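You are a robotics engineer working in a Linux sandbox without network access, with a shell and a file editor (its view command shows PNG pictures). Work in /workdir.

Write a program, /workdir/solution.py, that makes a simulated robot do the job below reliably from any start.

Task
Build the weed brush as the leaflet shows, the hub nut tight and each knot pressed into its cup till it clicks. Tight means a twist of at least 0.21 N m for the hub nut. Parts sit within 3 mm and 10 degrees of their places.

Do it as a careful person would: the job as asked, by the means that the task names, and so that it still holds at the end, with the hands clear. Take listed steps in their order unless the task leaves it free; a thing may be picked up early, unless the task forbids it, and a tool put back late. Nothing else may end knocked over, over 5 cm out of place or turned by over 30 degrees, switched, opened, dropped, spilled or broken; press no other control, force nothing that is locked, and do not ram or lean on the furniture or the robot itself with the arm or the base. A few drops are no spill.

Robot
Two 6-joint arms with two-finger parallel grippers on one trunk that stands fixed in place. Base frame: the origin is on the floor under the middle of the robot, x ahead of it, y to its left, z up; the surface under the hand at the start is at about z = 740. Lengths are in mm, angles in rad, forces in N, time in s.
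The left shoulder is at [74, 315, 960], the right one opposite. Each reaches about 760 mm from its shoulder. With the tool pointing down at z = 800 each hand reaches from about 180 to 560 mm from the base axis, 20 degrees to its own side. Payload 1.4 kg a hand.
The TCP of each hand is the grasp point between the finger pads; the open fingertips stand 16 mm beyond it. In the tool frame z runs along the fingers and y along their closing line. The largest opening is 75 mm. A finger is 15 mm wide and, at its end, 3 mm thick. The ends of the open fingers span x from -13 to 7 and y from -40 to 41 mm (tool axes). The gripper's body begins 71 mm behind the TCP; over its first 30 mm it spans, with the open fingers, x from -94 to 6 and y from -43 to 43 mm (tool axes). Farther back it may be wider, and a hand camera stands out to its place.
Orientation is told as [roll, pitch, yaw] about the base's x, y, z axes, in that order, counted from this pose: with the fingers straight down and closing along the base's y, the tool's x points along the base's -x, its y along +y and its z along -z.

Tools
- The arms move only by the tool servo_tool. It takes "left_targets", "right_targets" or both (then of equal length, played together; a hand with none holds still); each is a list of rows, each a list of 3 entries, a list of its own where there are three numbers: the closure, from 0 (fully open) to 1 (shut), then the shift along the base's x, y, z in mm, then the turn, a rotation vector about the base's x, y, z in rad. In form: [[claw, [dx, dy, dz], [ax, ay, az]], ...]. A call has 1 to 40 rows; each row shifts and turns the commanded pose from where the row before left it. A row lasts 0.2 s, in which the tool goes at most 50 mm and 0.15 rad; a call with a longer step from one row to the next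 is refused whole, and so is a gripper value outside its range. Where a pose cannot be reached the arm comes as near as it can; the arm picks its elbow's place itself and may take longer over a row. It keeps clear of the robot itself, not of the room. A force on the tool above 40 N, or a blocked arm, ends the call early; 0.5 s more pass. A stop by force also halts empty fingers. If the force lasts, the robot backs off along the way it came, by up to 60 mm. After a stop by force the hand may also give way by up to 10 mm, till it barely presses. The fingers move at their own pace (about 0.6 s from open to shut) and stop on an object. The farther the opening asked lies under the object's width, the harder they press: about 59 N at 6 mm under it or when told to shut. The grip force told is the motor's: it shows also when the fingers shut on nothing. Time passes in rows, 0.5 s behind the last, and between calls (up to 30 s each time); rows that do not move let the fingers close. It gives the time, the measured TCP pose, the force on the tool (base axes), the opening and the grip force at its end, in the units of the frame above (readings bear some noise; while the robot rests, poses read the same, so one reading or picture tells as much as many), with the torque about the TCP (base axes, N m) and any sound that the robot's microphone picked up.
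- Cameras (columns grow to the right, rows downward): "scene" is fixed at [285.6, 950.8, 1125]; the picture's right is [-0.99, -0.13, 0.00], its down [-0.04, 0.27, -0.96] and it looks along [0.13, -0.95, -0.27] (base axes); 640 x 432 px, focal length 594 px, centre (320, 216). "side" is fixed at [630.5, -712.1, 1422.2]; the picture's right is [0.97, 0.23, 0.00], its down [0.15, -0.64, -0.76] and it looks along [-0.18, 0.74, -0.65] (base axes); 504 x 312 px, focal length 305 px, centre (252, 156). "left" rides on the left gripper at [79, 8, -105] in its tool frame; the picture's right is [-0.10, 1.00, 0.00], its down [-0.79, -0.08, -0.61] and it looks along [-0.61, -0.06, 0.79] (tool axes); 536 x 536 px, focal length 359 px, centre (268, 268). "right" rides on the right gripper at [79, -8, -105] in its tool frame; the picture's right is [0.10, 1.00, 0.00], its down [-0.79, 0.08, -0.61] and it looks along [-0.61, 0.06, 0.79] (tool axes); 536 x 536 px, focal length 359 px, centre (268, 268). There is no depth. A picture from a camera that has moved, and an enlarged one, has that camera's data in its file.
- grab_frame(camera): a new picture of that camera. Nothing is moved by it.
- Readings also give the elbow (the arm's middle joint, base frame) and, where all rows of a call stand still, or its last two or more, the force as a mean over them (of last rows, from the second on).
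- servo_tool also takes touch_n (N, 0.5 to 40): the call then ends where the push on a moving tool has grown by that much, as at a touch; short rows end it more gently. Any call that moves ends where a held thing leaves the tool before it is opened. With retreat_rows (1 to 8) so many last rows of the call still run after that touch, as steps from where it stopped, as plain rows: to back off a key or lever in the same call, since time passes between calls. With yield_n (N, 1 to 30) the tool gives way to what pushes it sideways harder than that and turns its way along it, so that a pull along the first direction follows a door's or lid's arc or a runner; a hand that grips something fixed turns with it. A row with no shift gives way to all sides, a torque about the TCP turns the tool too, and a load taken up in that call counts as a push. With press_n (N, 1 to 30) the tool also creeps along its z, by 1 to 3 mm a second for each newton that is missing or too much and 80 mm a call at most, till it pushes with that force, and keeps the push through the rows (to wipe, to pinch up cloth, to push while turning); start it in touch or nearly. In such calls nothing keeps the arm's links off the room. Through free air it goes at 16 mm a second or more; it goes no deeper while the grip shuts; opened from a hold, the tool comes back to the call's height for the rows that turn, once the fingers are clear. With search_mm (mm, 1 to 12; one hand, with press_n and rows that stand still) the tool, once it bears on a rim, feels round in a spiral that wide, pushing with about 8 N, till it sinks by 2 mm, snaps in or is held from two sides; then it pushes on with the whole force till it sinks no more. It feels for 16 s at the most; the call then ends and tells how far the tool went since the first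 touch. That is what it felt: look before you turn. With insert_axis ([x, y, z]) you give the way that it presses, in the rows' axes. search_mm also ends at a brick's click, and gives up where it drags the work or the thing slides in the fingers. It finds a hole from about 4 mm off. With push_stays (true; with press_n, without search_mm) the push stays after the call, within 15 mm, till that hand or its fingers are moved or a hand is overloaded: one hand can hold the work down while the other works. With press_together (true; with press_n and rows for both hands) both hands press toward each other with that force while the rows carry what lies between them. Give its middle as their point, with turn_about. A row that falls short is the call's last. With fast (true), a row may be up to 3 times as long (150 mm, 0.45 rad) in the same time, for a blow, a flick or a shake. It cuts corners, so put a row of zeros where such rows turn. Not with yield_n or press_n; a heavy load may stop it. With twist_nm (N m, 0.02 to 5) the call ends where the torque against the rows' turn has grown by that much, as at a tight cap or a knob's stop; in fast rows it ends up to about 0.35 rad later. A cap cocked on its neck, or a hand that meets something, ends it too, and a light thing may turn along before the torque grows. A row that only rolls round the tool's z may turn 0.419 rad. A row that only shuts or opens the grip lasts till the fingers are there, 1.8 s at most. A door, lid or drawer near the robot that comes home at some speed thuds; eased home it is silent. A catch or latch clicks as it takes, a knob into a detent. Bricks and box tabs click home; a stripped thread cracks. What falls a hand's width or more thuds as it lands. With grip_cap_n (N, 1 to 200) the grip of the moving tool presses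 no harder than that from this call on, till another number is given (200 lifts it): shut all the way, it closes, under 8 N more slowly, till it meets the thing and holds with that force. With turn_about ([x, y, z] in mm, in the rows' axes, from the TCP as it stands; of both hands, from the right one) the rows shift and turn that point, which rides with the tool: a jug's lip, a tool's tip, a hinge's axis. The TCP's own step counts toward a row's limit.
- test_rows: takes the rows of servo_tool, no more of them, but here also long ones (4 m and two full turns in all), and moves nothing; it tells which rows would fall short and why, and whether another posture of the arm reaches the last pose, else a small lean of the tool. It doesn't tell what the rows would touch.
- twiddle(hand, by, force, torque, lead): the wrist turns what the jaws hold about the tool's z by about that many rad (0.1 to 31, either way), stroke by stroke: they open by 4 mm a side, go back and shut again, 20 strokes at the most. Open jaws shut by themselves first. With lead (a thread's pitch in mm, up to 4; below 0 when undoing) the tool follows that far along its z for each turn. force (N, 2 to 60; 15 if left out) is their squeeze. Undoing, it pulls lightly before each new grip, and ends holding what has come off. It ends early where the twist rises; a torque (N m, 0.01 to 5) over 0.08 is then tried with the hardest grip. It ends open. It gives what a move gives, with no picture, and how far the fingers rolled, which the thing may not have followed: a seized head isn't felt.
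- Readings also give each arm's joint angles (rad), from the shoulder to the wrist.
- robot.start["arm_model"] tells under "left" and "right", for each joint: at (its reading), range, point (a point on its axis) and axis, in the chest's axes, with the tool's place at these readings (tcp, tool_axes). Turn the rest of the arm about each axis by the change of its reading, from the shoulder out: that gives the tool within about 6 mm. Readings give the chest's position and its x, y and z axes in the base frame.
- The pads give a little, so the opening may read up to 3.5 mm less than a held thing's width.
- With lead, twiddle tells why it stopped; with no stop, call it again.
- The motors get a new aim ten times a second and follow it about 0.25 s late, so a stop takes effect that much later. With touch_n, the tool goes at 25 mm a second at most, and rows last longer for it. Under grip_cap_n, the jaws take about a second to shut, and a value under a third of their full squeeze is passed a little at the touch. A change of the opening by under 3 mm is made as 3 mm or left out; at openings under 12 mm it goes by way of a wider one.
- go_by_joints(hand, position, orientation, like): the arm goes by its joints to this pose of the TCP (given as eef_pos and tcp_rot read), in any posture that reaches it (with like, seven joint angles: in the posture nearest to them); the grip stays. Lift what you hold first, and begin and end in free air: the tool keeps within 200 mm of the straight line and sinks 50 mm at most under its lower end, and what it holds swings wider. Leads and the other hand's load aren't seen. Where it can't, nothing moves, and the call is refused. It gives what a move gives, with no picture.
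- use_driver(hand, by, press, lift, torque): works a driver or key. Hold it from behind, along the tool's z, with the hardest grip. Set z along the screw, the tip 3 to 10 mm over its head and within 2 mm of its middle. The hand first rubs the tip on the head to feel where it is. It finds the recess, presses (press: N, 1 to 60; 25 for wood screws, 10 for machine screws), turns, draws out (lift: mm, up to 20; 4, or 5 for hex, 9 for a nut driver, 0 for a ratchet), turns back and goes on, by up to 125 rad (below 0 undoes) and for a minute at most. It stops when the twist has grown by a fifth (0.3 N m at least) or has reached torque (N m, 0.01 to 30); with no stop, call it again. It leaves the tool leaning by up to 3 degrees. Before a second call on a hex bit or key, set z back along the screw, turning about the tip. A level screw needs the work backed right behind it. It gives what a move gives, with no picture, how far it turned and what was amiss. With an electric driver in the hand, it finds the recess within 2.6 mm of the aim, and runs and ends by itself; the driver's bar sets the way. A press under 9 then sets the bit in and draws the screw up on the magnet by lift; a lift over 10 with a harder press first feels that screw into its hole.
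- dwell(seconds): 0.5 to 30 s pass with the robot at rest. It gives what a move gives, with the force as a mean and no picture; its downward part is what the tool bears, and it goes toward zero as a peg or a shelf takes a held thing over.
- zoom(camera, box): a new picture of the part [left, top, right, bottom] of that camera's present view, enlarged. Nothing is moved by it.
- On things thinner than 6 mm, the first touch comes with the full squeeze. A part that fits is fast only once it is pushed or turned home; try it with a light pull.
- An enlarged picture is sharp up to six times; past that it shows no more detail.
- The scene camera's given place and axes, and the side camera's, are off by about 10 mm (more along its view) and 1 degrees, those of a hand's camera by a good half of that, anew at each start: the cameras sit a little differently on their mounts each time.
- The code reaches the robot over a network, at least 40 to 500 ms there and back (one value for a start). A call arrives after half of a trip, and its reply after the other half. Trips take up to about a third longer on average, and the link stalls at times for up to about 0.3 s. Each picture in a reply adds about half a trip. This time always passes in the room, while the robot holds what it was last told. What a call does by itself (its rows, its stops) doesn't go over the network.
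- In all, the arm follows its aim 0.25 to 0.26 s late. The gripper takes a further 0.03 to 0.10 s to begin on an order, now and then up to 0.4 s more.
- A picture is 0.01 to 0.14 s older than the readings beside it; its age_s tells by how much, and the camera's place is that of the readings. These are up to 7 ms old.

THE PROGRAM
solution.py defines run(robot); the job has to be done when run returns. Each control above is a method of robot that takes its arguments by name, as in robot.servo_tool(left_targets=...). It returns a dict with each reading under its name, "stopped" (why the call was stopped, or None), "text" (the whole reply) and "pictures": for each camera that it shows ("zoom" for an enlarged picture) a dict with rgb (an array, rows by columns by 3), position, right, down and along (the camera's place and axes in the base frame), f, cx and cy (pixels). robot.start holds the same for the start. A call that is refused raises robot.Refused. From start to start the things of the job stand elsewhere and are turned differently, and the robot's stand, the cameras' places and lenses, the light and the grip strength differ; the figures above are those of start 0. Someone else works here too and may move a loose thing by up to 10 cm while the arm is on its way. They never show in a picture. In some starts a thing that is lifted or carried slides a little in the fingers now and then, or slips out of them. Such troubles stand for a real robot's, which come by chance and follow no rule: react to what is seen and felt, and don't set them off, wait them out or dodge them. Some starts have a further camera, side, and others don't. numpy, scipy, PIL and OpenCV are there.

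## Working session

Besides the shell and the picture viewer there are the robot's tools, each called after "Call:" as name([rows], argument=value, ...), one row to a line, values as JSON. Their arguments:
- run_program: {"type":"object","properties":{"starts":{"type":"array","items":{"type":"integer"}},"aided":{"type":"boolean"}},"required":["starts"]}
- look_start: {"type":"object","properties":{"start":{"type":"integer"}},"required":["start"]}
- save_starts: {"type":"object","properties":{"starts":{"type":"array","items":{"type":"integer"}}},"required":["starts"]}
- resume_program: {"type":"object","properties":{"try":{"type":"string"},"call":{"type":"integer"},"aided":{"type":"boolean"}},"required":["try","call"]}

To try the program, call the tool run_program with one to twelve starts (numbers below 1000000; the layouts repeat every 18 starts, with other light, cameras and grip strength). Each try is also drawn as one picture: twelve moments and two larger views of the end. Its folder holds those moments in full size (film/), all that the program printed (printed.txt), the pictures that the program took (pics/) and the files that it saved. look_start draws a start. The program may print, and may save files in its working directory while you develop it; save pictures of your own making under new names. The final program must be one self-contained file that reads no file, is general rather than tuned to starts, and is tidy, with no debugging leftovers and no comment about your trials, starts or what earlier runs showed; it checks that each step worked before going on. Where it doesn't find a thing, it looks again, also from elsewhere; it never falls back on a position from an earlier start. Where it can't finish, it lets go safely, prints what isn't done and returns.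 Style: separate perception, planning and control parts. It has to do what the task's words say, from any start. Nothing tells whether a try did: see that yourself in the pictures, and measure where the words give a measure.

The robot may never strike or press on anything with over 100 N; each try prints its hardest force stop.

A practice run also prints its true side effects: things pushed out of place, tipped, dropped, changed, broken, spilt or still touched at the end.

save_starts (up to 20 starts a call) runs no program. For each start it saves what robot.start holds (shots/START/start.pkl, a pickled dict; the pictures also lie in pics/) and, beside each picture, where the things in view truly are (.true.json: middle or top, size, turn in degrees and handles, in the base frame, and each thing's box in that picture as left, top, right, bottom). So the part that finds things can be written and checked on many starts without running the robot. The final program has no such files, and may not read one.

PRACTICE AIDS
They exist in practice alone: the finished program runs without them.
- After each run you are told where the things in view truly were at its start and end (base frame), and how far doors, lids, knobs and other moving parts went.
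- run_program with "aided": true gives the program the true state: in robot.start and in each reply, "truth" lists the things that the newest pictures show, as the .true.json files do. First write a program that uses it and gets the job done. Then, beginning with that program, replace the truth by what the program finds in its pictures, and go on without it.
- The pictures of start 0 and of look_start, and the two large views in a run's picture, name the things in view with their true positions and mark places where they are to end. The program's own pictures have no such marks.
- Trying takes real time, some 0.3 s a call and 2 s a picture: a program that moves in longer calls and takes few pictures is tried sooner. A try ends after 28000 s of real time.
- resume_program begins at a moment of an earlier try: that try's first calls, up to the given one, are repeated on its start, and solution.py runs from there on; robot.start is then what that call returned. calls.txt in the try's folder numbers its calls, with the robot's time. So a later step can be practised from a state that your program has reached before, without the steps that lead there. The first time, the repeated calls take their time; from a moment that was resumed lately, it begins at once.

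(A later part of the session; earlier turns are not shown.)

```bash
cd /workdir && wc -l src/*.py dev/*.py && cat src/10_base.py
```

```text
   277 src/10_base.py
   146 src/15_bench.py
   384 src/20_view.py
   515 src/30_parts.py
    61 src/40_plan.py
   316 src/45_grips.py
   182 src/50_moves.py
   212 src/60_control.py
   141 src/70_scout.py
   352 src/80_job.py
    29 dev/data.py
   109 dev/devtools.py
    51 dev/devtools_old.py
    51 dev/disc0.py
    26 dev/e1.py
    24 dev/e2.py
    23 dev/e3.py
    46 dev/kin.py
  2586 dev/lib.py
    16 dev/vis0.py
  5547 total
"""Builds the weed brush: drive hub, hub nut, then six white, six brown and six black knots.

The file has five parts: geometry, perception, planning, control and the job itself.
Lengths are in mm and angles in rad. Poses are 4 x 4 matrices in the base frame.
"""
import copy
import functools
import itertools
from dataclasses import dataclass, replace

import cv2
import numpy as np
from scipy import ndimage
from scipy.optimize import least_squares, minimize
from scipy.spatial.distance import cdist
from scipy.spatial.transform import Rotation

# ======================================================================================
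# Geometry: the parts' dimensions, poses and the arms' kinematics
# ======================================================================================

DEG = np.pi / 180
UP = np.array([0.0, 0.0, 1.0])
HANDS = ("left", "right")
SIDE = {"left": 1.0, "right": -1.0}

BOARD_Z = 749.0
BOARD_THICKNESS = 9.0
CUP_TOP = 22.0           # over the board
CUP_HEIGHT = 13.0
CUP_DEPTH = 11.5
HUB_DEPTH = 12.5         # of the seated hub's foot under the cups' rims
HEXAGON_HEIGHT = 10.0    # over the seated hub's foot
THREAD_LENGTH = 8.0      # that the nut travels
THREAD_PITCH = 1.25
NUT_DEPTH = 7.5          # that the nut slides down the spindle before it meets the thread
CUP_RADIUS = 12.6
DISC_RADIUS = 118.0
SPINDLE_TOP = 40.0       # over the board
_angles = np.r_[np.arange(6) * 60 + 30, np.arange(12) * 30] * DEG
_radii = np.r_[[56.0] * 6, [101.0] * 12]
CUPS = np.c_[_radii * np.cos(_angles), _radii * np.sin(_angles), np.zeros(18)]
CUP_COLOURS = ["white"] * 6 + ["brown", "black"] * 6

# The board's frame has its origin over the spindle, level with the cups' rims; x points to the leaflet.
RACK_THICKNESS = 12.0
RACKS = np.array([[-35.4, side * 251.0, RACK_THICKNESS - CUP_TOP] for side in (1, -1)])
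RACK_HALF = np.array([78.0, 74.0])
HOLES = np.array([rack + [x, y, 0] for rack in RACKS for x in (-60, 0, 60) for y in (-56, 0, 56)])
MARKS = np.r_[CUPS, HOLES]
BOARD_LOW, BOARD_HIGH = np.array([-180.0, -425.0]), np.array([128.0, 425.0])

PEG = np.array([88.0, 88.0])

# Outlines of the parts, which are all round: (height over the foot, radius).
OUTLINES = {"knot": np.array([[0, 7], [24, 7], [61, 12.5]]),
            "hub": np.array([[0, 22], [15, 22.0]]),
            "nut": np.array([[0, 15], [21, 15.0]])}
COLOURS = ("white", "brown", "black")
COUNTS = {"hub": 1, "nut": 1, "knot": len(CUPS)}

FULL_OPENING = 75.0
FINGER_TIP = 16.0        # beyond the TCP
BACKLASH = 0.1 * DEG


def unit(v):
    v = np.asarray(v, float)
    return v / np.maximum(np.linalg.norm(v, axis=-1, keepdims=True), 1e-9)


def turn(vector):
    """Rotation matrix of a rotation vector."""
    return Rotation.from_rotvec(vector).as_matrix()


def turn_vector(matrix):
    return Rotation.from_matrix(matrix).as_rotvec()


def turn_between(first, second):
    """The angles between poses' orientations."""
    return np.arccos(np.clip(((first[..., :3, :3] * second[..., :3, :3]).sum((-1, -2)) - 1) / 2, -1, 1))


def about(axis, angle):
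    """Rotation matrices about the x, y or z axis (0, 1, 2) for an array of angles."""
    angle = np.asarray(angle, float)
    i, j = (axis + 1) % 3, (axis + 2) % 3
    matrix = np.zeros(angle.shape + (3, 3))
    matrix[..., axis, axis] = 1
    matrix[..., i, i] = matrix[..., j, j] = np.cos(angle)
    matrix[..., j, i] = np.sin(angle)
    matrix[..., i, j] = -np.sin(angle)
    return matrix


def pose(rotation, position):
    rotation, position = np.asarray(rotation, float), np.asarray(position, float)
    shape = np.broadcast_shapes(rotation.shape[:-2], position.shape[:-1])
    matrix = np.zeros(shape + (4, 4))
    matrix[..., :3, :3], matrix[..., :3, 3], matrix[..., 3, 3] = rotation, position, 1
    return matrix


def inverse(matrix):
    return np.linalg.inv(matrix)


def carry(matrix, points):
    """Points given in a frame, expressed in that frame's parent."""
    return np.asarray(points, float) @ matrix[:3, :3].T + matrix[:3, 3]


def shifted(matrix, shift):
    matrix = matrix.copy()
    matrix[..., :3, 3] += shift
    return matrix


def nudged(matrix, step, pivot):
    """A pose turned by step[:3] about a pivot and shifted by step[3:]."""
    rotation = turn(step[:3])
    return pose(rotation, pivot - rotation @ pivot + step[3:]) @ matrix


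def across(axis):
    """Two unit vectors square to an axis and to each other."""
    first = unit(np.cross(axis, UP if abs(axis[2]) < 0.9 else [1.0, 0.0, 0.0]))
    return first, np.cross(axis, first)


def wrap(angle, period=2 * np.pi):
    return (angle + period / 2) % period - period / 2


def leaning(heading, lean=0.0, roll=0.0, tip=0.0):
    """Tool orientation: fingers down, leant toward a heading, tipped sideways and rolled."""
    return about(2, heading) @ about(1, np.pi - np.asarray(lean)) @ about(0, tip) @ about(2, roll)


class Linkage:
    """Closed-form kinematics of an arm.

    The angles are: heading, shoulder, elbow, wrist pitch, wrist tip and roll.
    """

    def __init__(self, model, chest):
        point = np.array(model["point"]) + chest
        axis, at = np.array(model["axis"]), model["at"]
        self.base = np.array([point[0, 0], point[0, 1], point[1, 2]])
        self.shoulder = np.linalg.norm((point[1] - point[0])[:2])
        self.upper = np.linalg.norm(point[3] - point[1])
        forearm = point[4] - point[3]
        self.fore = np.linalg.norm(forearm)
        self.bend = at[1] + at[3] - np.arccos(forearm[2] / self.fore)
        to_axis = point[5] - point[4]
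        link = to_axis - unit(axis[5]) * (to_axis @ unit(axis[5]))
        self.wrist = np.linalg.norm(link)
        self.hand = np.array(model["tool_axes"]) @ (model["tcp"] + chest - point[4] - link)
        ranges = np.array(model["range"])[[0, 1, 3, 4, 5, 6]]
        ranges[0] = np.sort(ranges[0] * axis[0, 2])
        ranges[2, 0] = self.bend
        ranges[4] -= ranges[4].mean()
        self.low, self.high = ranges.T

    def _plane(self, q):
        """Elbow, wrist and flange as (out, up) in the arm's plane."""
        slopes = [q[..., 1], q[..., 1] + q[..., 2] - self.bend, q[..., 1:4].sum(-1)]
        steps = [length * np.stack([np.sin(slope), np.cos(slope)], -1)
                 for length, slope in zip((self.upper, self.fore, self.wrist), slopes)]
        return np.cumsum(steps, axis=0) + [self.shoulder, 0]

    def joints_at(self, q):
        """Places of the elbow, the wrist and the flange."""
        plane = self._plane(q)
        out = plane[..., 0]
        return self.base + np.stack([out * np.cos(q[..., 0]), out * np.sin(q[..., 0]), plane[..., 1]], -1)

    def forward(self, q):
        rotation = about(2, q[..., 0]) @ about(1, q[..., 1:4].sum(-1)) @ about(0, q[..., 4]) @ about(2, q[..., 5])
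        return pose(rotation, self.joints_at(q)[2] + rotation @ self.hand)

    def solve(self, tool):
        """Angles for tool poses; a pose out of reach gets an elbow angle under its range."""
        rotation = tool[..., :3, :3]
        flange = tool[..., :3, 3] - rotation @ self.hand - self.base
        heading = np.arctan2(flange[..., 1], flange[..., 0])
        local = about(2, -heading) @ rotation
        slope = np.arctan2(local[..., 0, 2], local[..., 2, 2]) % (2 * np.pi)
        out = np.hypot(flange[..., 0], flange[..., 1]) - self.shoulder - self.wrist * np.sin(slope)
        up = flange[..., 2] - self.wrist * np.cos(slope)
        cosine = (out ** 2 + up ** 2 - self.upper ** 2 - self.fore ** 2) / (2 * self.upper * self.fore)
        knee = np.arccos(np.clip(cosine, -1, 1))
        shoulder = np.arctan2(out, up) - np.arctan2(self.fore * np.sin(knee), self.upper + self.fore * np.cos(knee))
        elbow = knee + self.bend
        return np.stack([heading, shoulder, elbow - np.maximum(cosine - 1, 0), slope - shoulder - elbow,
                         -np.arcsin(np.clip(local[..., 1, 2], -1, 1)),
                         np.arctan2(local[..., 1, 0], local[..., 1, 1])], -1)

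    def slack(self, q):
        """Distance of the tightest joint from its end; a nearly straight elbow counts as an end."""
        spare = np.array([0, 0, 0.3, 0, 0.3, 0])
        return np.minimum(q - self.low - spare, self.high - q - spare).min(-1)

    def loads(self, q):
        """Gravity's lever on each joint, in arm lengths, about its usual value."""
        elbow, wrist, flange = self._plane(q)[..., 0]
        slope = q[..., 1:4].sum(-1)
        mass = about(1, slope) @ about(0, q[..., 4]) @ about(2, q[..., 5]) @ (self.hand * [1, 1, 0.5])
        hand = flange + mass[..., 0]
        zero = np.zeros_like(hand)
        return np.stack([zero, (elbow + wrist + hand) / 1000 - 1, (wrist + hand - 2 * elbow) / 500 - 1,
                         (hand - wrist) / 150, -np.cos(slope) * mass[..., 1] / 80, zero], -1)


class ArmModel:
    """An arm's true pose from its readings: the trunk's tilt, joint offsets, sag and the camera's mount."""

    def __init__(self, hand, start):
        self.hand = hand
        self.linkage = Linkage(start["arm_model"][hand], np.array(start["chest position"]))
        self.told_mount = inverse(told_tool(start, hand)) @ told_camera(start["pictures"][hand])
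        self.mount = self.told_mount.copy()
        self.stand = np.eye(4)
        self.offset, self.sag, self.shift = np.zeros(6), np.zeros(6), np.zeros(3)
        self.heading, self.backlash = self.linkage.solve(told_tool(start, hand))[0], 0.0

    def note(self, told):
        """Keeps track of the backlash of the upright joint, which gravity does not take up."""
        heading = self.linkage.solve(told)[0]
        self.heading, self.backlash = heading, np.clip(self.backlash + heading - self.heading, -BACKLASH, BACKLASH)

    def angles_at(self, told):
        """The joints' readings at a told tool pose, less the backlash."""
        return self.linkage.solve(told) - self.backlash * np.eye(6)[0]

    def true_tool(self, told):
        linkage = self.linkage
        drift = 100 * (linkage.solve(shifted(linkage.forward(told), self.shift / 100)) - told)
        return self.stand @ linkage.forward(told + drift + self.offset + self.sag * linkage.loads(told))

    def rough_angles(self, tool):
        true = self.linkage.solve(shifted(inverse(self.stand) @ tool, -self.shift)) - self.offset
        return true - self.sag * self.linkage.loads(true)

    def angles_for(self, tool):
        """The readings at which the tool truly has this pose."""
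        aim = tool
        for _ in range(3):
            miss = (tool - self.true_tool(self.rough_angles(aim)))[..., :3, 3]
            aim = shifted(aim, np.clip(miss, -3, 3))
        return self.rough_angles(aim)

    def slack(self, tool):
        return self.linkage.slack(self.rough_angles(tool))

    def heading_to(self, point):
        return np.arctan2(point[1] - self.linkage.base[1], point[0] - self.linkage.base[0])


def told_tool(reply, hand):
    rotation = Rotation.from_euler("xyz", reply[hand + "_tcp_rot"]).as_matrix()
    return pose(rotation @ np.diag([-1.0, 1.0, -1.0]), reply[hand + "_eef_pos"])


def told_camera(picture):
    u, _, v = np.linalg.svd(np.array([picture["right"], picture["down"], picture["along"]]).T)
    return pose(u @ v, picture["position"])


def poses_between(first, second, count):
    """Poses along the straight line and the shortest turn from one pose to another."""
    share = np.linspace(0, 1, count)[:, None]
    rotation = turn(share * turn_vector(second[:3, :3] @ first[:3, :3].T)) @ first[:3, :3]
    return pose(rotation, first[:3, 3] + share * (second[:3, 3] - first[:3, 3]))
```

```bash
cd /workdir && cat src/60_control.py
```

```text
# ======================================================================================
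# Control: moving the hands and taking pictures
# ======================================================================================

STILL = [0.0, 0.0, 0.0]
ROW_TIME = 0.2
FRICTION_LAG = np.array([0.17, 0.33, 0.21, 0.15, 0.03, 0.18]) * DEG
STIFFNESS = np.array([80.0, 80.0, 80.0, 10.0, 10.0, 10.0])     # of the joints, in N m a rad


class Trouble(Exception):
    """A step that did not work out."""


class Rig:
    """The robot, its latest readings and its two hands."""

    def __init__(self, robot):
        self.robot, self.reply = robot, robot.start
        self.hands = {name: Hand(self, name) for name in HANDS}
        self.clicks = 0

    def servo(self, rows, **options):
        """Plays rows, given by hand name, in as many calls as they need; tells why they were stopped, if they were."""
        length = max(len(part) for part in rows.values())
        for first in range(0, length, 40):
            targets = {name + "_targets": (part + [[part[-1][0], STILL, STILL]] * (length - len(part)))[first:first + 40]
                       for name, part in rows.items()}
            try:
                self.reply = self.robot.servo_tool(**targets, **options)
            except self.robot.Refused as refusal:
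                raise Trouble(f"a move was refused: {refusal}") from refusal
            for name, hand in self.hands.items():
                hand.model.note(told_tool(self.reply, name))
            self.clicks += "snap" in self.reply["text"]
            if "out of reach" in self.reply["text"]:
                return "it cannot go as far"
            if self.reply["stopped"]:
                return self.reply["stopped"]
        return None


class Hand:
    """One arm, commanded in true poses, and what it holds."""

    def __init__(self, rig, name):
        self.rig, self.name = rig, name
        self.model = ArmModel(name, rig.reply)
        self.finder = View(rig.reply["pictures"][name], self.model, FULL_OPENING)
        self.closure = 0.0
        self.lag = np.zeros(6)
        self.strain = np.zeros(6)    # by which the joints' aims lie beyond what the hand bears on
        self.held = None     # a part, in the tool frame
        self.seat = None
        self.lost = None     # the part that last left the fingers, where it did so

    def reading(self, key):
        return self.rig.reply[f"{self.name}_{key}"]

    @property
    def angles(self):
        return self.model.angles_at(told_tool(self.rig.reply, self.name))

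    @property
    def tool(self):
        return self.model.true_tool(self.angles)

    @property
    def opening(self):
        return self.reading("grip_width")

    @property
    def part(self):
        """The held part in the base frame."""
        return self.held.moved(self.tool)

    @property
    def balls(self):
        own = hand_balls(self.model, max(self.opening, FULL_OPENING * (1 - self.closure)))
        return np.r_[part_balls(self.held), own] if self.held else own

    @property
    def limb(self):
        return limb_balls(self.model, self.tool, self.balls)

    def off(self, goal):
        """How far the TCP is from a pose."""
        return np.linalg.norm(goal[:3, 3] - self.tool[:3, 3])

    # ---- moves

    def play(self, rows, **options):
        """Plays rows and checks that nothing went amiss; tells whether a twist stopped them."""
        stopped = self.rig.servo({self.name: rows}, **options)
        if self.held and self.opening < self.seat.width - 10:
            self.lost, self.held = self.part, None
            raise Trouble(f"the {self.lost.name} slipped out of the {self.name} hand")
        if stopped and not ("twist_nm" in options and "torque" in stopped):
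            raise Trouble(f"the {self.name} hand was stopped: {stopped}")
        return bool(stopped)

    def still(self, count):
        return [[self.closure, STILL, STILL]] * count

    def led(self, path):
        """A path with each joint aimed ahead by as much as friction makes it trail."""
        lags = [self.lag]
        for step in np.diff(path, axis=0):
            lags.append(np.clip(lags[-1] + step, -FRICTION_LAG, FRICTION_LAG))
        self.lag = lags[-1]
        return path + lags

    def rows(self, path, speed=1.0):
        """Eased rows along a fine path of joint readings that begins where the arm is."""
        linkage = self.model.linkage
        poses = linkage.forward(path)
        shifts = np.linalg.norm(np.diff(poses[:, :3, 3], axis=0), axis=1)
        effort = np.max([shifts / 42, turn_between(poses[1:], poses[:-1]) / 0.135,
                         np.abs(np.diff(path, axis=0)).max(1) / (9 * DEG)], axis=0)
        effort = np.r_[0, np.cumsum(effort / speed + 1e-6)]
        for count in itertools.count(int(np.ceil(effort[-1]))):
            pace = np.minimum(np.minimum(0.5 * (1 + np.arange(count)), 0.3 * (count - np.arange(count))), 1)
            if pace.sum() >= effort[-1]:
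                break
        stops = np.r_[0, np.cumsum(pace)] * effort[-1] / pace.sum()
        poses = linkage.forward(self.led(np.stack([np.interp(stops, effort, joint) for joint in path.T], 1)))
        return [[self.closure, (b[:3, 3] - a[:3, 3]).tolist(), turn_vector(b[:3, :3] @ a[:3, :3].T).tolist()]
                for a, b in zip(poses, poses[1:])]

    def strain_for(self, path, push):
        """By how much the joints' aims must lie beyond readings for the held part's foot to push straight down."""
        step = 1e-3
        tools = self.model.true_tool(path[:, None] + step * np.eye(7, 6))
        heights = tools[..., 2, :] @ np.r_[self.held.foot, 1]
        return push * (heights[:, 6:] - heights[:, :6]) / step / 1000 / STIFFNESS

    def follow(self, path, speed=1.0, rest=0, push=None, **options):
        """Moves along a path of joint readings: through the air, or with a push on what the held part meets."""
        aims = path + self.strain_for(path, push) if push else path
        aims = np.r_[np.linspace(self.angles + self.strain, aims[0], 12), aims]
        self.strain = np.zeros(6)
        stopped = self.play(self.rows(aims, speed) + self.still(rest), **options)
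        if push is not None and not stopped:
            self.strain = aims[-1] - self.angles
        return stopped

    def bear(self, tool, push, speed=0.3):
        """Aims at a pose, and beyond it by as much as makes the held part push down with a force."""
        self.follow(self.model.angles_for(tool[None]), speed, rest=2, push=push)

    def swing_path(self, *goals):
        """Joint readings along straight runs in joint space through true poses."""
        corners = [self.angles] + [self.model.angles_for(goal) for goal in goals]
        return np.concatenate([np.linspace(a, b, 25) for a, b in zip(corners, corners[1:])])

    def swing(self, *goals, **options):
        return self.follow(self.swing_path(*goals), **options)

    def trace(self, tools, **options):
        """Moves along closely spaced true poses that begin about where the tool is."""
        path = self.model.angles_for(tools)
        return self.follow(path + (self.angles - path[0]) * np.linspace(1, 0, len(path))[:, None], **options)

    def line(self, *goals, **options):
        """Moves the TCP along straight lines through true poses."""
        corners = [self.tool, *goals]
        return self.trace(np.concatenate([poses_between(a, b, 25) for a, b in zip(corners, corners[1:])]), **options)

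    # ---- the fingers

    def set_opening(self, width):
        """The opening that the next rows ask for."""
        self.closure = float(np.clip(1 - width / FULL_OPENING, 0, 1))

    def grip(self, width):
        self.set_opening(width)
        self.play(self.still(2))

    def take(self, part, seat):
        """Shuts the fingers on a part; tells whether they hold it by that seat."""
        self.grip(0)
        if not -4 < self.opening - seat.width < 1.5:
            return False
        self.held, self.seat = between_pads(part.moved(inverse(self.tool)), seat), seat
        return True

    def release(self, spare=10):
        """Takes any push off and opens the fingers; gives the part where they leave it."""
        if self.strain.any():
            self.follow(self.angles[None], speed=0.4, rest=1)
        part, self.held = self.part, None
        self.grip(self.seat.width + spare)
        return part

    # ---- the camera

    def look(self):
        picture = self.rig.robot.grab_frame(camera=self.name)["pictures"][self.name]
        return View(picture, self.model, self.opening)

    def look_closely(self, points, margin):
        """An enlarged picture that holds points, with a margin in mm round them."""
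        view = self.finder
        view.place(self.tool @ self.model.mount)
        points = np.reshape(points, (-1, 3))
        pixels = view.project(points)
        spare = margin * max(view.scale_at(point) for point in points)
        half = np.clip(np.ptp(pixels, axis=0).max() / 2 + spare, view.size[0] / 12, view.size[0] / 2)
        middle = np.clip((pixels.min(0) + pixels.max(0)) / 2, half, view.size - half)
        box = [int(round(edge)) for edge in np.r_[middle - half, middle + half]]
        return View(self.rig.robot.zoom(camera=self.name, box=box)["pictures"]["zoom"], self.model, self.opening)
```

```bash
cd /workdir && cat src/80_job.py
```

```text
# ======================================================================================
# The job: picking up, handing over and setting down
# ======================================================================================

class Handler(Scout):
    """Moves parts from the bench to their places, and tidies up after a mishap."""

    def __init__(self, robot):
        super().__init__(robot)
        self.missed = []         # where parts went missing

    def inspect(self, hand, part, grip):
        """Goes before a grip and looks at the part from close by; gives the grip as it must now be."""
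        start = backed(grip.tool, APPROACH)
        hand.set_opening(grip.seat.width + 22)
        stands = [start]
        if part.shape != "knot" or part.failures:
            stands.insert(0, side_glance(self.bench, hand.model, start, part.middle, hand.balls))
        views, listed = [], replace(part)
        for stand in (stand for stand in stands if stand is not None):
            self.reach(hand, stand, rest=4)
            views.append(hand.look_closely(part.middle, 70))
        review(self.bench, views, spots_near(self.bench, listed.middle, 45))
        if part not in self.bench.parts:
            self.missed.append(listed.middle)
            raise Trouble(f"the {listed.name} is no longer where it was")
        if part.colour != listed.colour:
            raise Trouble(f"a closer look shows a {part.name}")
        grip = renewed_grip(self.bench, hand.model, part, grip)
        if grip is None:
            raise Trouble(f"the {part.name} cannot be taken as planned")
        return grip

    def close_in(self, hand, part, grip):
        """Slides the fingers round a part and shuts them; backs away if they do not get it."""
        hand.set_opening(grip.opening)
        hand.line(backed(grip.tool, 45), backed(grip.tool, 28), speed=0.5)
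        hand.line(backed(grip.tool, 18), speed=0.25)
        hand.line(grip.tool, speed=0.25)
        if hand.off(grip.tool) > 2:
            hand.line(grip.tool)
        if hand.off(grip.tool) > 4 or not hand.take(part, grip.seat):
            hand.grip(grip.opening)
            hand.line(backed(grip.tool, APPROACH), speed=0.6)
            return False
        return True

    def pick(self, part, grip):
        """Takes a part from the bench; gives the hand that holds it."""
        hand = self.hands[grip.hand]
        try:
            if not self.close_in(hand, part, self.inspect(hand, part, grip)):
                raise Trouble(f"the {hand.name} hand did not get hold of the {part.name}")
        except Trouble:
            part.failures, part.tried = part.failures + 1, (*part.tried, grip.tool)
            raise
        self.bench.parts.remove(part)
        hand.line(shifted(hand.tool, 17 * UP), speed=0.4)
        return hand

    def sight_held(self, holder, views):
        """Corrects a held part's pose by pictures from the hands."""
        guess, hiding = holder.part, gripper_bodies(holder.tool, holder.opening, 2)
        cues = [Cues(view, guess.middle).behind([] if view.model is holder.model else hiding) for view in views]
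        fit, clearness = seen_in_hand(guess, holder.seat.height, cues)
        if clearness > 0.3:
            holder.held = fit.moved(inverse(holder.tool))

    def hand_over(self, giver, seat, leans):
        """The other hand takes a held knot by a seat; leans are the costs of its leans for a grip by the head."""
        taker = self.partner(giver)
        angles = LEANS if seat is HEAD else SIDE_ON[seat][::4]
        costs = leans if seat is HEAD else abs(np.cos(angles))
        plan = plan_handover(self.bench, giver.model, taker.model, giver.held, giver.opening, seat, angles, costs)
        if plan is None:
            raise Trouble("the hands find no way to meet")
        self.reach(giver, plan.giver)
        taker.set_opening(plan.grip.opening)
        self.move(taker, backed(plan.grip.tool, APPROACH), rest=4)
        for _ in range(2):
            self.sight_held(giver, [taker.look_closely(giver.part.surface(61), 15)])
            tools = grip_poses(giver.part, seat, np.arange(360) * DEG, plan.grip.angle)
            if self.close_in(taker, giver.part, replace(plan.grip, tool=tools[turn_between(tools, plan.grip.tool).argmin()])):
                giver.release(12)
                giver.line(backed(giver.tool, APPROACH))
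                return taker
        raise Trouble(f"the {taker.name} hand did not get hold of the {giver.held.name}")

    def placing(self, hand, goal, hover, near=None):
        tool = best_placing(self.bench, hand.model, hand.held, goal, hand.opening, hover, near)
        if tool is None:
            raise Trouble(f"the {hand.name} hand cannot bring the {hand.held.name} to its place")
        return tool

    def post_watcher(self, hand, point):
        """Sets the other hand where its camera sees a point from another side."""
        watcher = self.partner(hand)
        tool = watching_pose(self.bench, watcher.model, point, hand.limb, carry(hand.tool, hand.model.mount[:3, 3]))
        if tool is None:
            raise Trouble(f"the {watcher.name} hand finds no place to watch from")
        watcher.set_opening(FULL_OPENING)
        self.move(watcher, tool, rest=4)

    def aim(self, hand, goal):
        """Looks at the held part and the disc from two sides; gives the goal as the pictures show it."""
        points = [hand.part.foot, hand.part.at(goal.length), goal.at(CUP_DEPTH)]
        own, other = (viewer.look_closely(points, 30 if goal.shape == "knot" else 65) for viewer in (hand, self.partner(hand)))
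        hiding = [hand.part.surface(61), *gripper_bodies(hand.tool, hand.opening, 2)]
        motion = disc_motion(own, self.bench, hiding, 7)
        if motion is not None:
            self.bench.move_disc(motion)
            goal = goal.moved(motion)
        motion = disc_motion(other, self.bench, hiding, 7)
        if motion is not None:
            other.place(inverse(motion) @ other.camera)
        self.sight_held(hand, [own, other])
        return goal

    def height_over(self, hand, goal):
        return hand.part.foot[2] - goal.foot[2]

    def enter(self, hand, goal, depth, hover):
        """Lowers the held part into its place, which it enters at a depth over its goal; gives the goal and its tool pose."""
        self.reach(hand, shifted(self.placing(hand, goal, hover), hover * UP))
        self.post_watcher(hand, goal.at(depth + 8))
        for twist in (0, 0, 0, 4, -4, 8, -8, 0):
            goal = self.aim(hand, goal)
            twisted = goal.moved(nudged(np.eye(4), np.r_[twist * DEG * UP, 0, 0, 0], goal.foot))
            tool = self.placing(hand, twisted, hover, hand.tool)
            if turn_between(tool, hand.tool) > 9 * DEG:
                self.move(hand, shifted(tool, hover * UP), rest=4)
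                continue
            hand.line(shifted(tool, (hover - 9) * UP), speed=0.25, rest=1)
            hand.bear(shifted(tool, (depth - 6) * UP), 0, speed=0.15)
            if self.height_over(hand, goal) > depth - 3:
                hand.bear(shifted(tool, (depth - 3) * UP), 3, speed=0.15)
            if self.height_over(hand, goal) < depth - 3:
                return goal, tool
            hand.line(shifted(hand.tool, 4 * UP), shifted(tool, hover * UP), speed=0.3, rest=3)
        raise Trouble(f"the {hand.held.name} does not go into its place")

    def leave_fitted(self, hand, goal):
        hand.held.fitted = True
        self.bench.parts.append(replace(hand.held, foot=goal.foot, axis=goal.axis))
        self.let_go(hand)

    def let_go(self, hand):
        """Opens the fingers and backs away."""
        part = hand.release()
        if not part.fitted:
            self.bench.parts.append(part)
        hand.line(backed(hand.tool, 28), speed=0.5)

    # ---- after a mishap

    def lay_down(self, hand):
        """Puts a held part on a free spot of the board."""
        hand.held = replace(hand.held, corner=None, failures=hand.held.failures + 1)
        for place in places_to_lay(self.bench, hand.held):
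            tool = best_placing(self.bench, hand.model, hand.held, place.moved(pose(np.eye(3), 2 * UP)), hand.opening, 35)
            if tool is not None:
                self.reach(hand, shifted(tool, 35 * UP))
                hand.line(shifted(tool, 14 * UP), speed=0.4)
                hand.bear(shifted(tool, -5 * UP), 0, speed=0.2)
                self.let_go(hand)
                return
        raise Trouble(f"there is no free spot for the {hand.held.name}")

    def draw_back(self, hand):
        """Takes a hand out of a tight place: a held part straight up, empty fingers along their length."""
        if hand.held and hand.held.fitted:
            hand.release()
        if min(*room(self.bench, hand.limb), gap_between(hand.limb, self.partner(hand).limb)) < 12:
            if not hand.held:
                hand.grip(max(hand.opening, hand.seat.width + 10 if hand.lost else 0))
            away = shifted(hand.tool, 25 * UP) if hand.held else backed(hand.tool, 45)
            if hand.model.slack(away) > 0:
                hand.line(away, speed=0.5)

    def tidy_up(self):
        """Gets both hands empty and clear, and looks for the parts that went missing."""
        hands = sorted(self.hands.values(), key=lambda hand: hand.held is not None)
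        if hands[0].held:
            hands[0].release()
        for hand in hands:
            self.draw_back(hand)
            if hand.lost and not hand.lost.fitted:
                self.missed.append(hand.lost.middle)
            hand.lost = None
        if hands[1].held:
            self.lay_down(hands[1])
        while self.missed:
            self.look_about(self.missed.pop())


# ======================================================================================
# The job: the steps of the leaflet
# ======================================================================================

FULL_THREAD = 2 * np.pi * THREAD_LENGTH / THREAD_PITCH
TIGHT = 0.21             # N m


class Job(Handler):
    def __init__(self, robot):
        super().__init__(robot)
        self.nut_turn = 0.0

    def carry_to(self, goal, seat, depth, hover):
        """Takes the hub or the nut to the spindle."""
        if any(part.fitted for part in self.bench.listed(goal.shape)):
            return
        part = self.find(goal.shape)[0]
        grip = plan_carry(self.bench, self.models, part, goal, seat)
        if grip is None:
            raise Trouble(f"no hand can bring the {part.name} to its place")
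        hand = self.pick(part, grip)
        goal, tool = self.enter(hand, goal, depth, hover)
        hand.bear(tool, 4)
        self.aim(hand, goal)
        if np.linalg.norm(hand.part.foot - goal.foot) > 4:
            raise Trouble(f"the {part.name} is not down in its place")
        self.leave_fitted(hand, goal)

    def fit_hub(self):
        self.carry_to(seated_hub(self.bench), HUB_RIM, HEXAGON_HEIGHT, 47)

    def set_nut(self):
        self.carry_to(nut_at(self.bench, THREAD_LENGTH), NUT_HEAD, NUT_DEPTH, 27)

    def regrip_nut(self, hand, stroke):
        """Takes the nut anew at the beginning of a stroke; gives the stroke at the nut's present height."""
        height = np.clip(THREAD_LENGTH * (1 - self.nut_turn / FULL_THREAD), 0, THREAD_LENGTH)
        nut, = self.bench.listed("nut")
        nut.foot = nut_at(self.bench, height).foot
        stroke = shifted(stroke, height * UP)
        if hand.held:
            hand.release(16)
            hand.trace(stroke[max(turn_between(stroke, hand.tool).argmin(), 1)::-1])
            taken = hand.take(nut, NUT_HEAD)
        else:
            hand.set_opening(NUT_HEAD.width + 16)
            self.reach(hand, backed(stroke[0], APPROACH))
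            taken = self.close_in(hand, nut, Grip(hand.name, NUT_HEAD, 0, stroke[0], NUT_HEAD.width + 16, 0))
        if not taken:
            raise Trouble("the fingers miss the nut")
        return stroke

    def turn_nut(self, hand, stroke, sense):
        """One stroke, clockwise for a sense of 1; tells whether the twist cut it short."""
        stroke = self.regrip_nut(hand, stroke[::sense])
        if sense > 0 and self.nut_turn < 2 * np.pi:
            stroke = shifted(stroke, (hand.tool[2, 3] - stroke[0, 2, 3] - 5) * UP)
        stopped = hand.trace(stroke, twist_nm=0.15 if sense > 0 else 0.6)
        self.nut_turn += sense * STROKE_STEP * turn_between(stroke, hand.tool).argmin()
        return stopped

    def pull_tight(self, hand, stroke):
        """Turns the seated nut on by small steps till the twist is ample or grows no more; gives that twist."""
        twists = [0.0, 0.0]
        for tool in self.regrip_nut(hand, stroke)[1:10]:
            hand.follow(hand.swing_path(nudged(hand.tool, np.r_[-STROKE_STEP * UP, 0, 0, 0], hand.part.foot)), rest=4)
            twists.append(hand.reading("moment")[2])
            if twists[-1] > TIGHT + 0.15 or TIGHT < twists[-1] < twists[-3] + 0.04:
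                break
        return max(twists)

    def tighten_nut(self):
        name, stroke = plan_strokes(self.bench, self.models)
        hand, jams = self.hands[name], 0
        if len(stroke) < 12:
            raise Trouble("no hand can turn the nut")
        while self.nut_turn < 1.6 * FULL_THREAD:
            if not self.turn_nut(hand, stroke, 1):
                jams = 0
            elif self.nut_turn < 0.7 * FULL_THREAD:
                jams += 1
            elif self.pull_tight(hand, stroke) > TIGHT + 0.04:
                hand.release(16)
                hand.line(backed(hand.tool, 45), speed=0.5)
                return
            if jams > 2:
                break
        for _ in range(int(min(self.nut_turn, FULL_THREAD) / (STROKE_STEP * len(stroke))) + 2 if jams else 0):
            self.turn_nut(hand, stroke, -1)
        self.nut_turn = 0.0
        raise Trouble("the nut runs askew" if jams else "the nut does not take the thread")

    def fit_knot(self, colour, number):
        """Brings the count of pressed-in knots of a colour up to a number."""
        cups = self.bench.free_cups(colour)
        if CUP_COLOURS.count(colour) - len(cups) >= number:
            return
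        errand = next_errand(self.bench, self.models, self.find("knot", colour), cups)
        if errand is None:
            raise Trouble(f"no hand can bring a {colour} knot to a cup")
        holder, heard = self.pick(errand.knot, errand.grip), self.rig.clicks
        for seat in errand.passes:
            holder = self.hand_over(holder, seat, errand.leans)
        goal, tool = self.enter(holder, seated_knot(self.bench, errand.cup), CUP_DEPTH, 29)
        for push in (5, 16, 21, 26, 31):
            holder.bear(shifted(tool, UP), push, speed=0.5)
            if self.rig.clicks > heard:
                self.leave_fitted(holder, goal)
                return
        raise Trouble(f"the {colour} knot does not click")

    def steps(self):
        """What is to be done, in the leaflet's order."""
        return [("put the drive hub on", self.fit_hub), ("put the hub nut on", self.set_nut),
                ("tighten the hub nut", self.tighten_nut),
                ("look at the disc", lambda: self.check_disc(self.hands["left"]))] + [
            (f"press in {colour} knot {number}", functools.partial(self.fit_knot, colour, number))
            for colour in COLOURS for number in range(1, 7)]

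    def persist(self, step):
        """Tries a step till it works, tidying up and looking anew in between; tells whether it did."""
        for attempt in range(9):
            try:
                self.tidy_up()
                if attempt % 3 == 2:
                    self.survey()
                step()
                return True
            except Trouble as trouble:
                print(f"Trouble: {trouble}.")
        return False

    def leave(self):
        """Puts down what is held and takes the hands away."""
        self.missed.clear()
        for action in (self.tidy_up, *(functools.partial(self.send_home, hand) for hand in self.hands.values())):
            try:
                action()
            except Trouble as trouble:
                print(f"Trouble: {trouble}.")


def run(robot):
    job = Job(robot)
    try:
        job.prepare()
    except Trouble as trouble:
        print(f"Nothing is done: {trouble}.")
        return
    steps = job.steps()
    while steps and job.persist(steps[0][1]):
        del steps[0]
    job.leave()
    print("Not done: " + ", ".join(name for name, _ in steps) + "." if steps else "The weed brush is built.")
```

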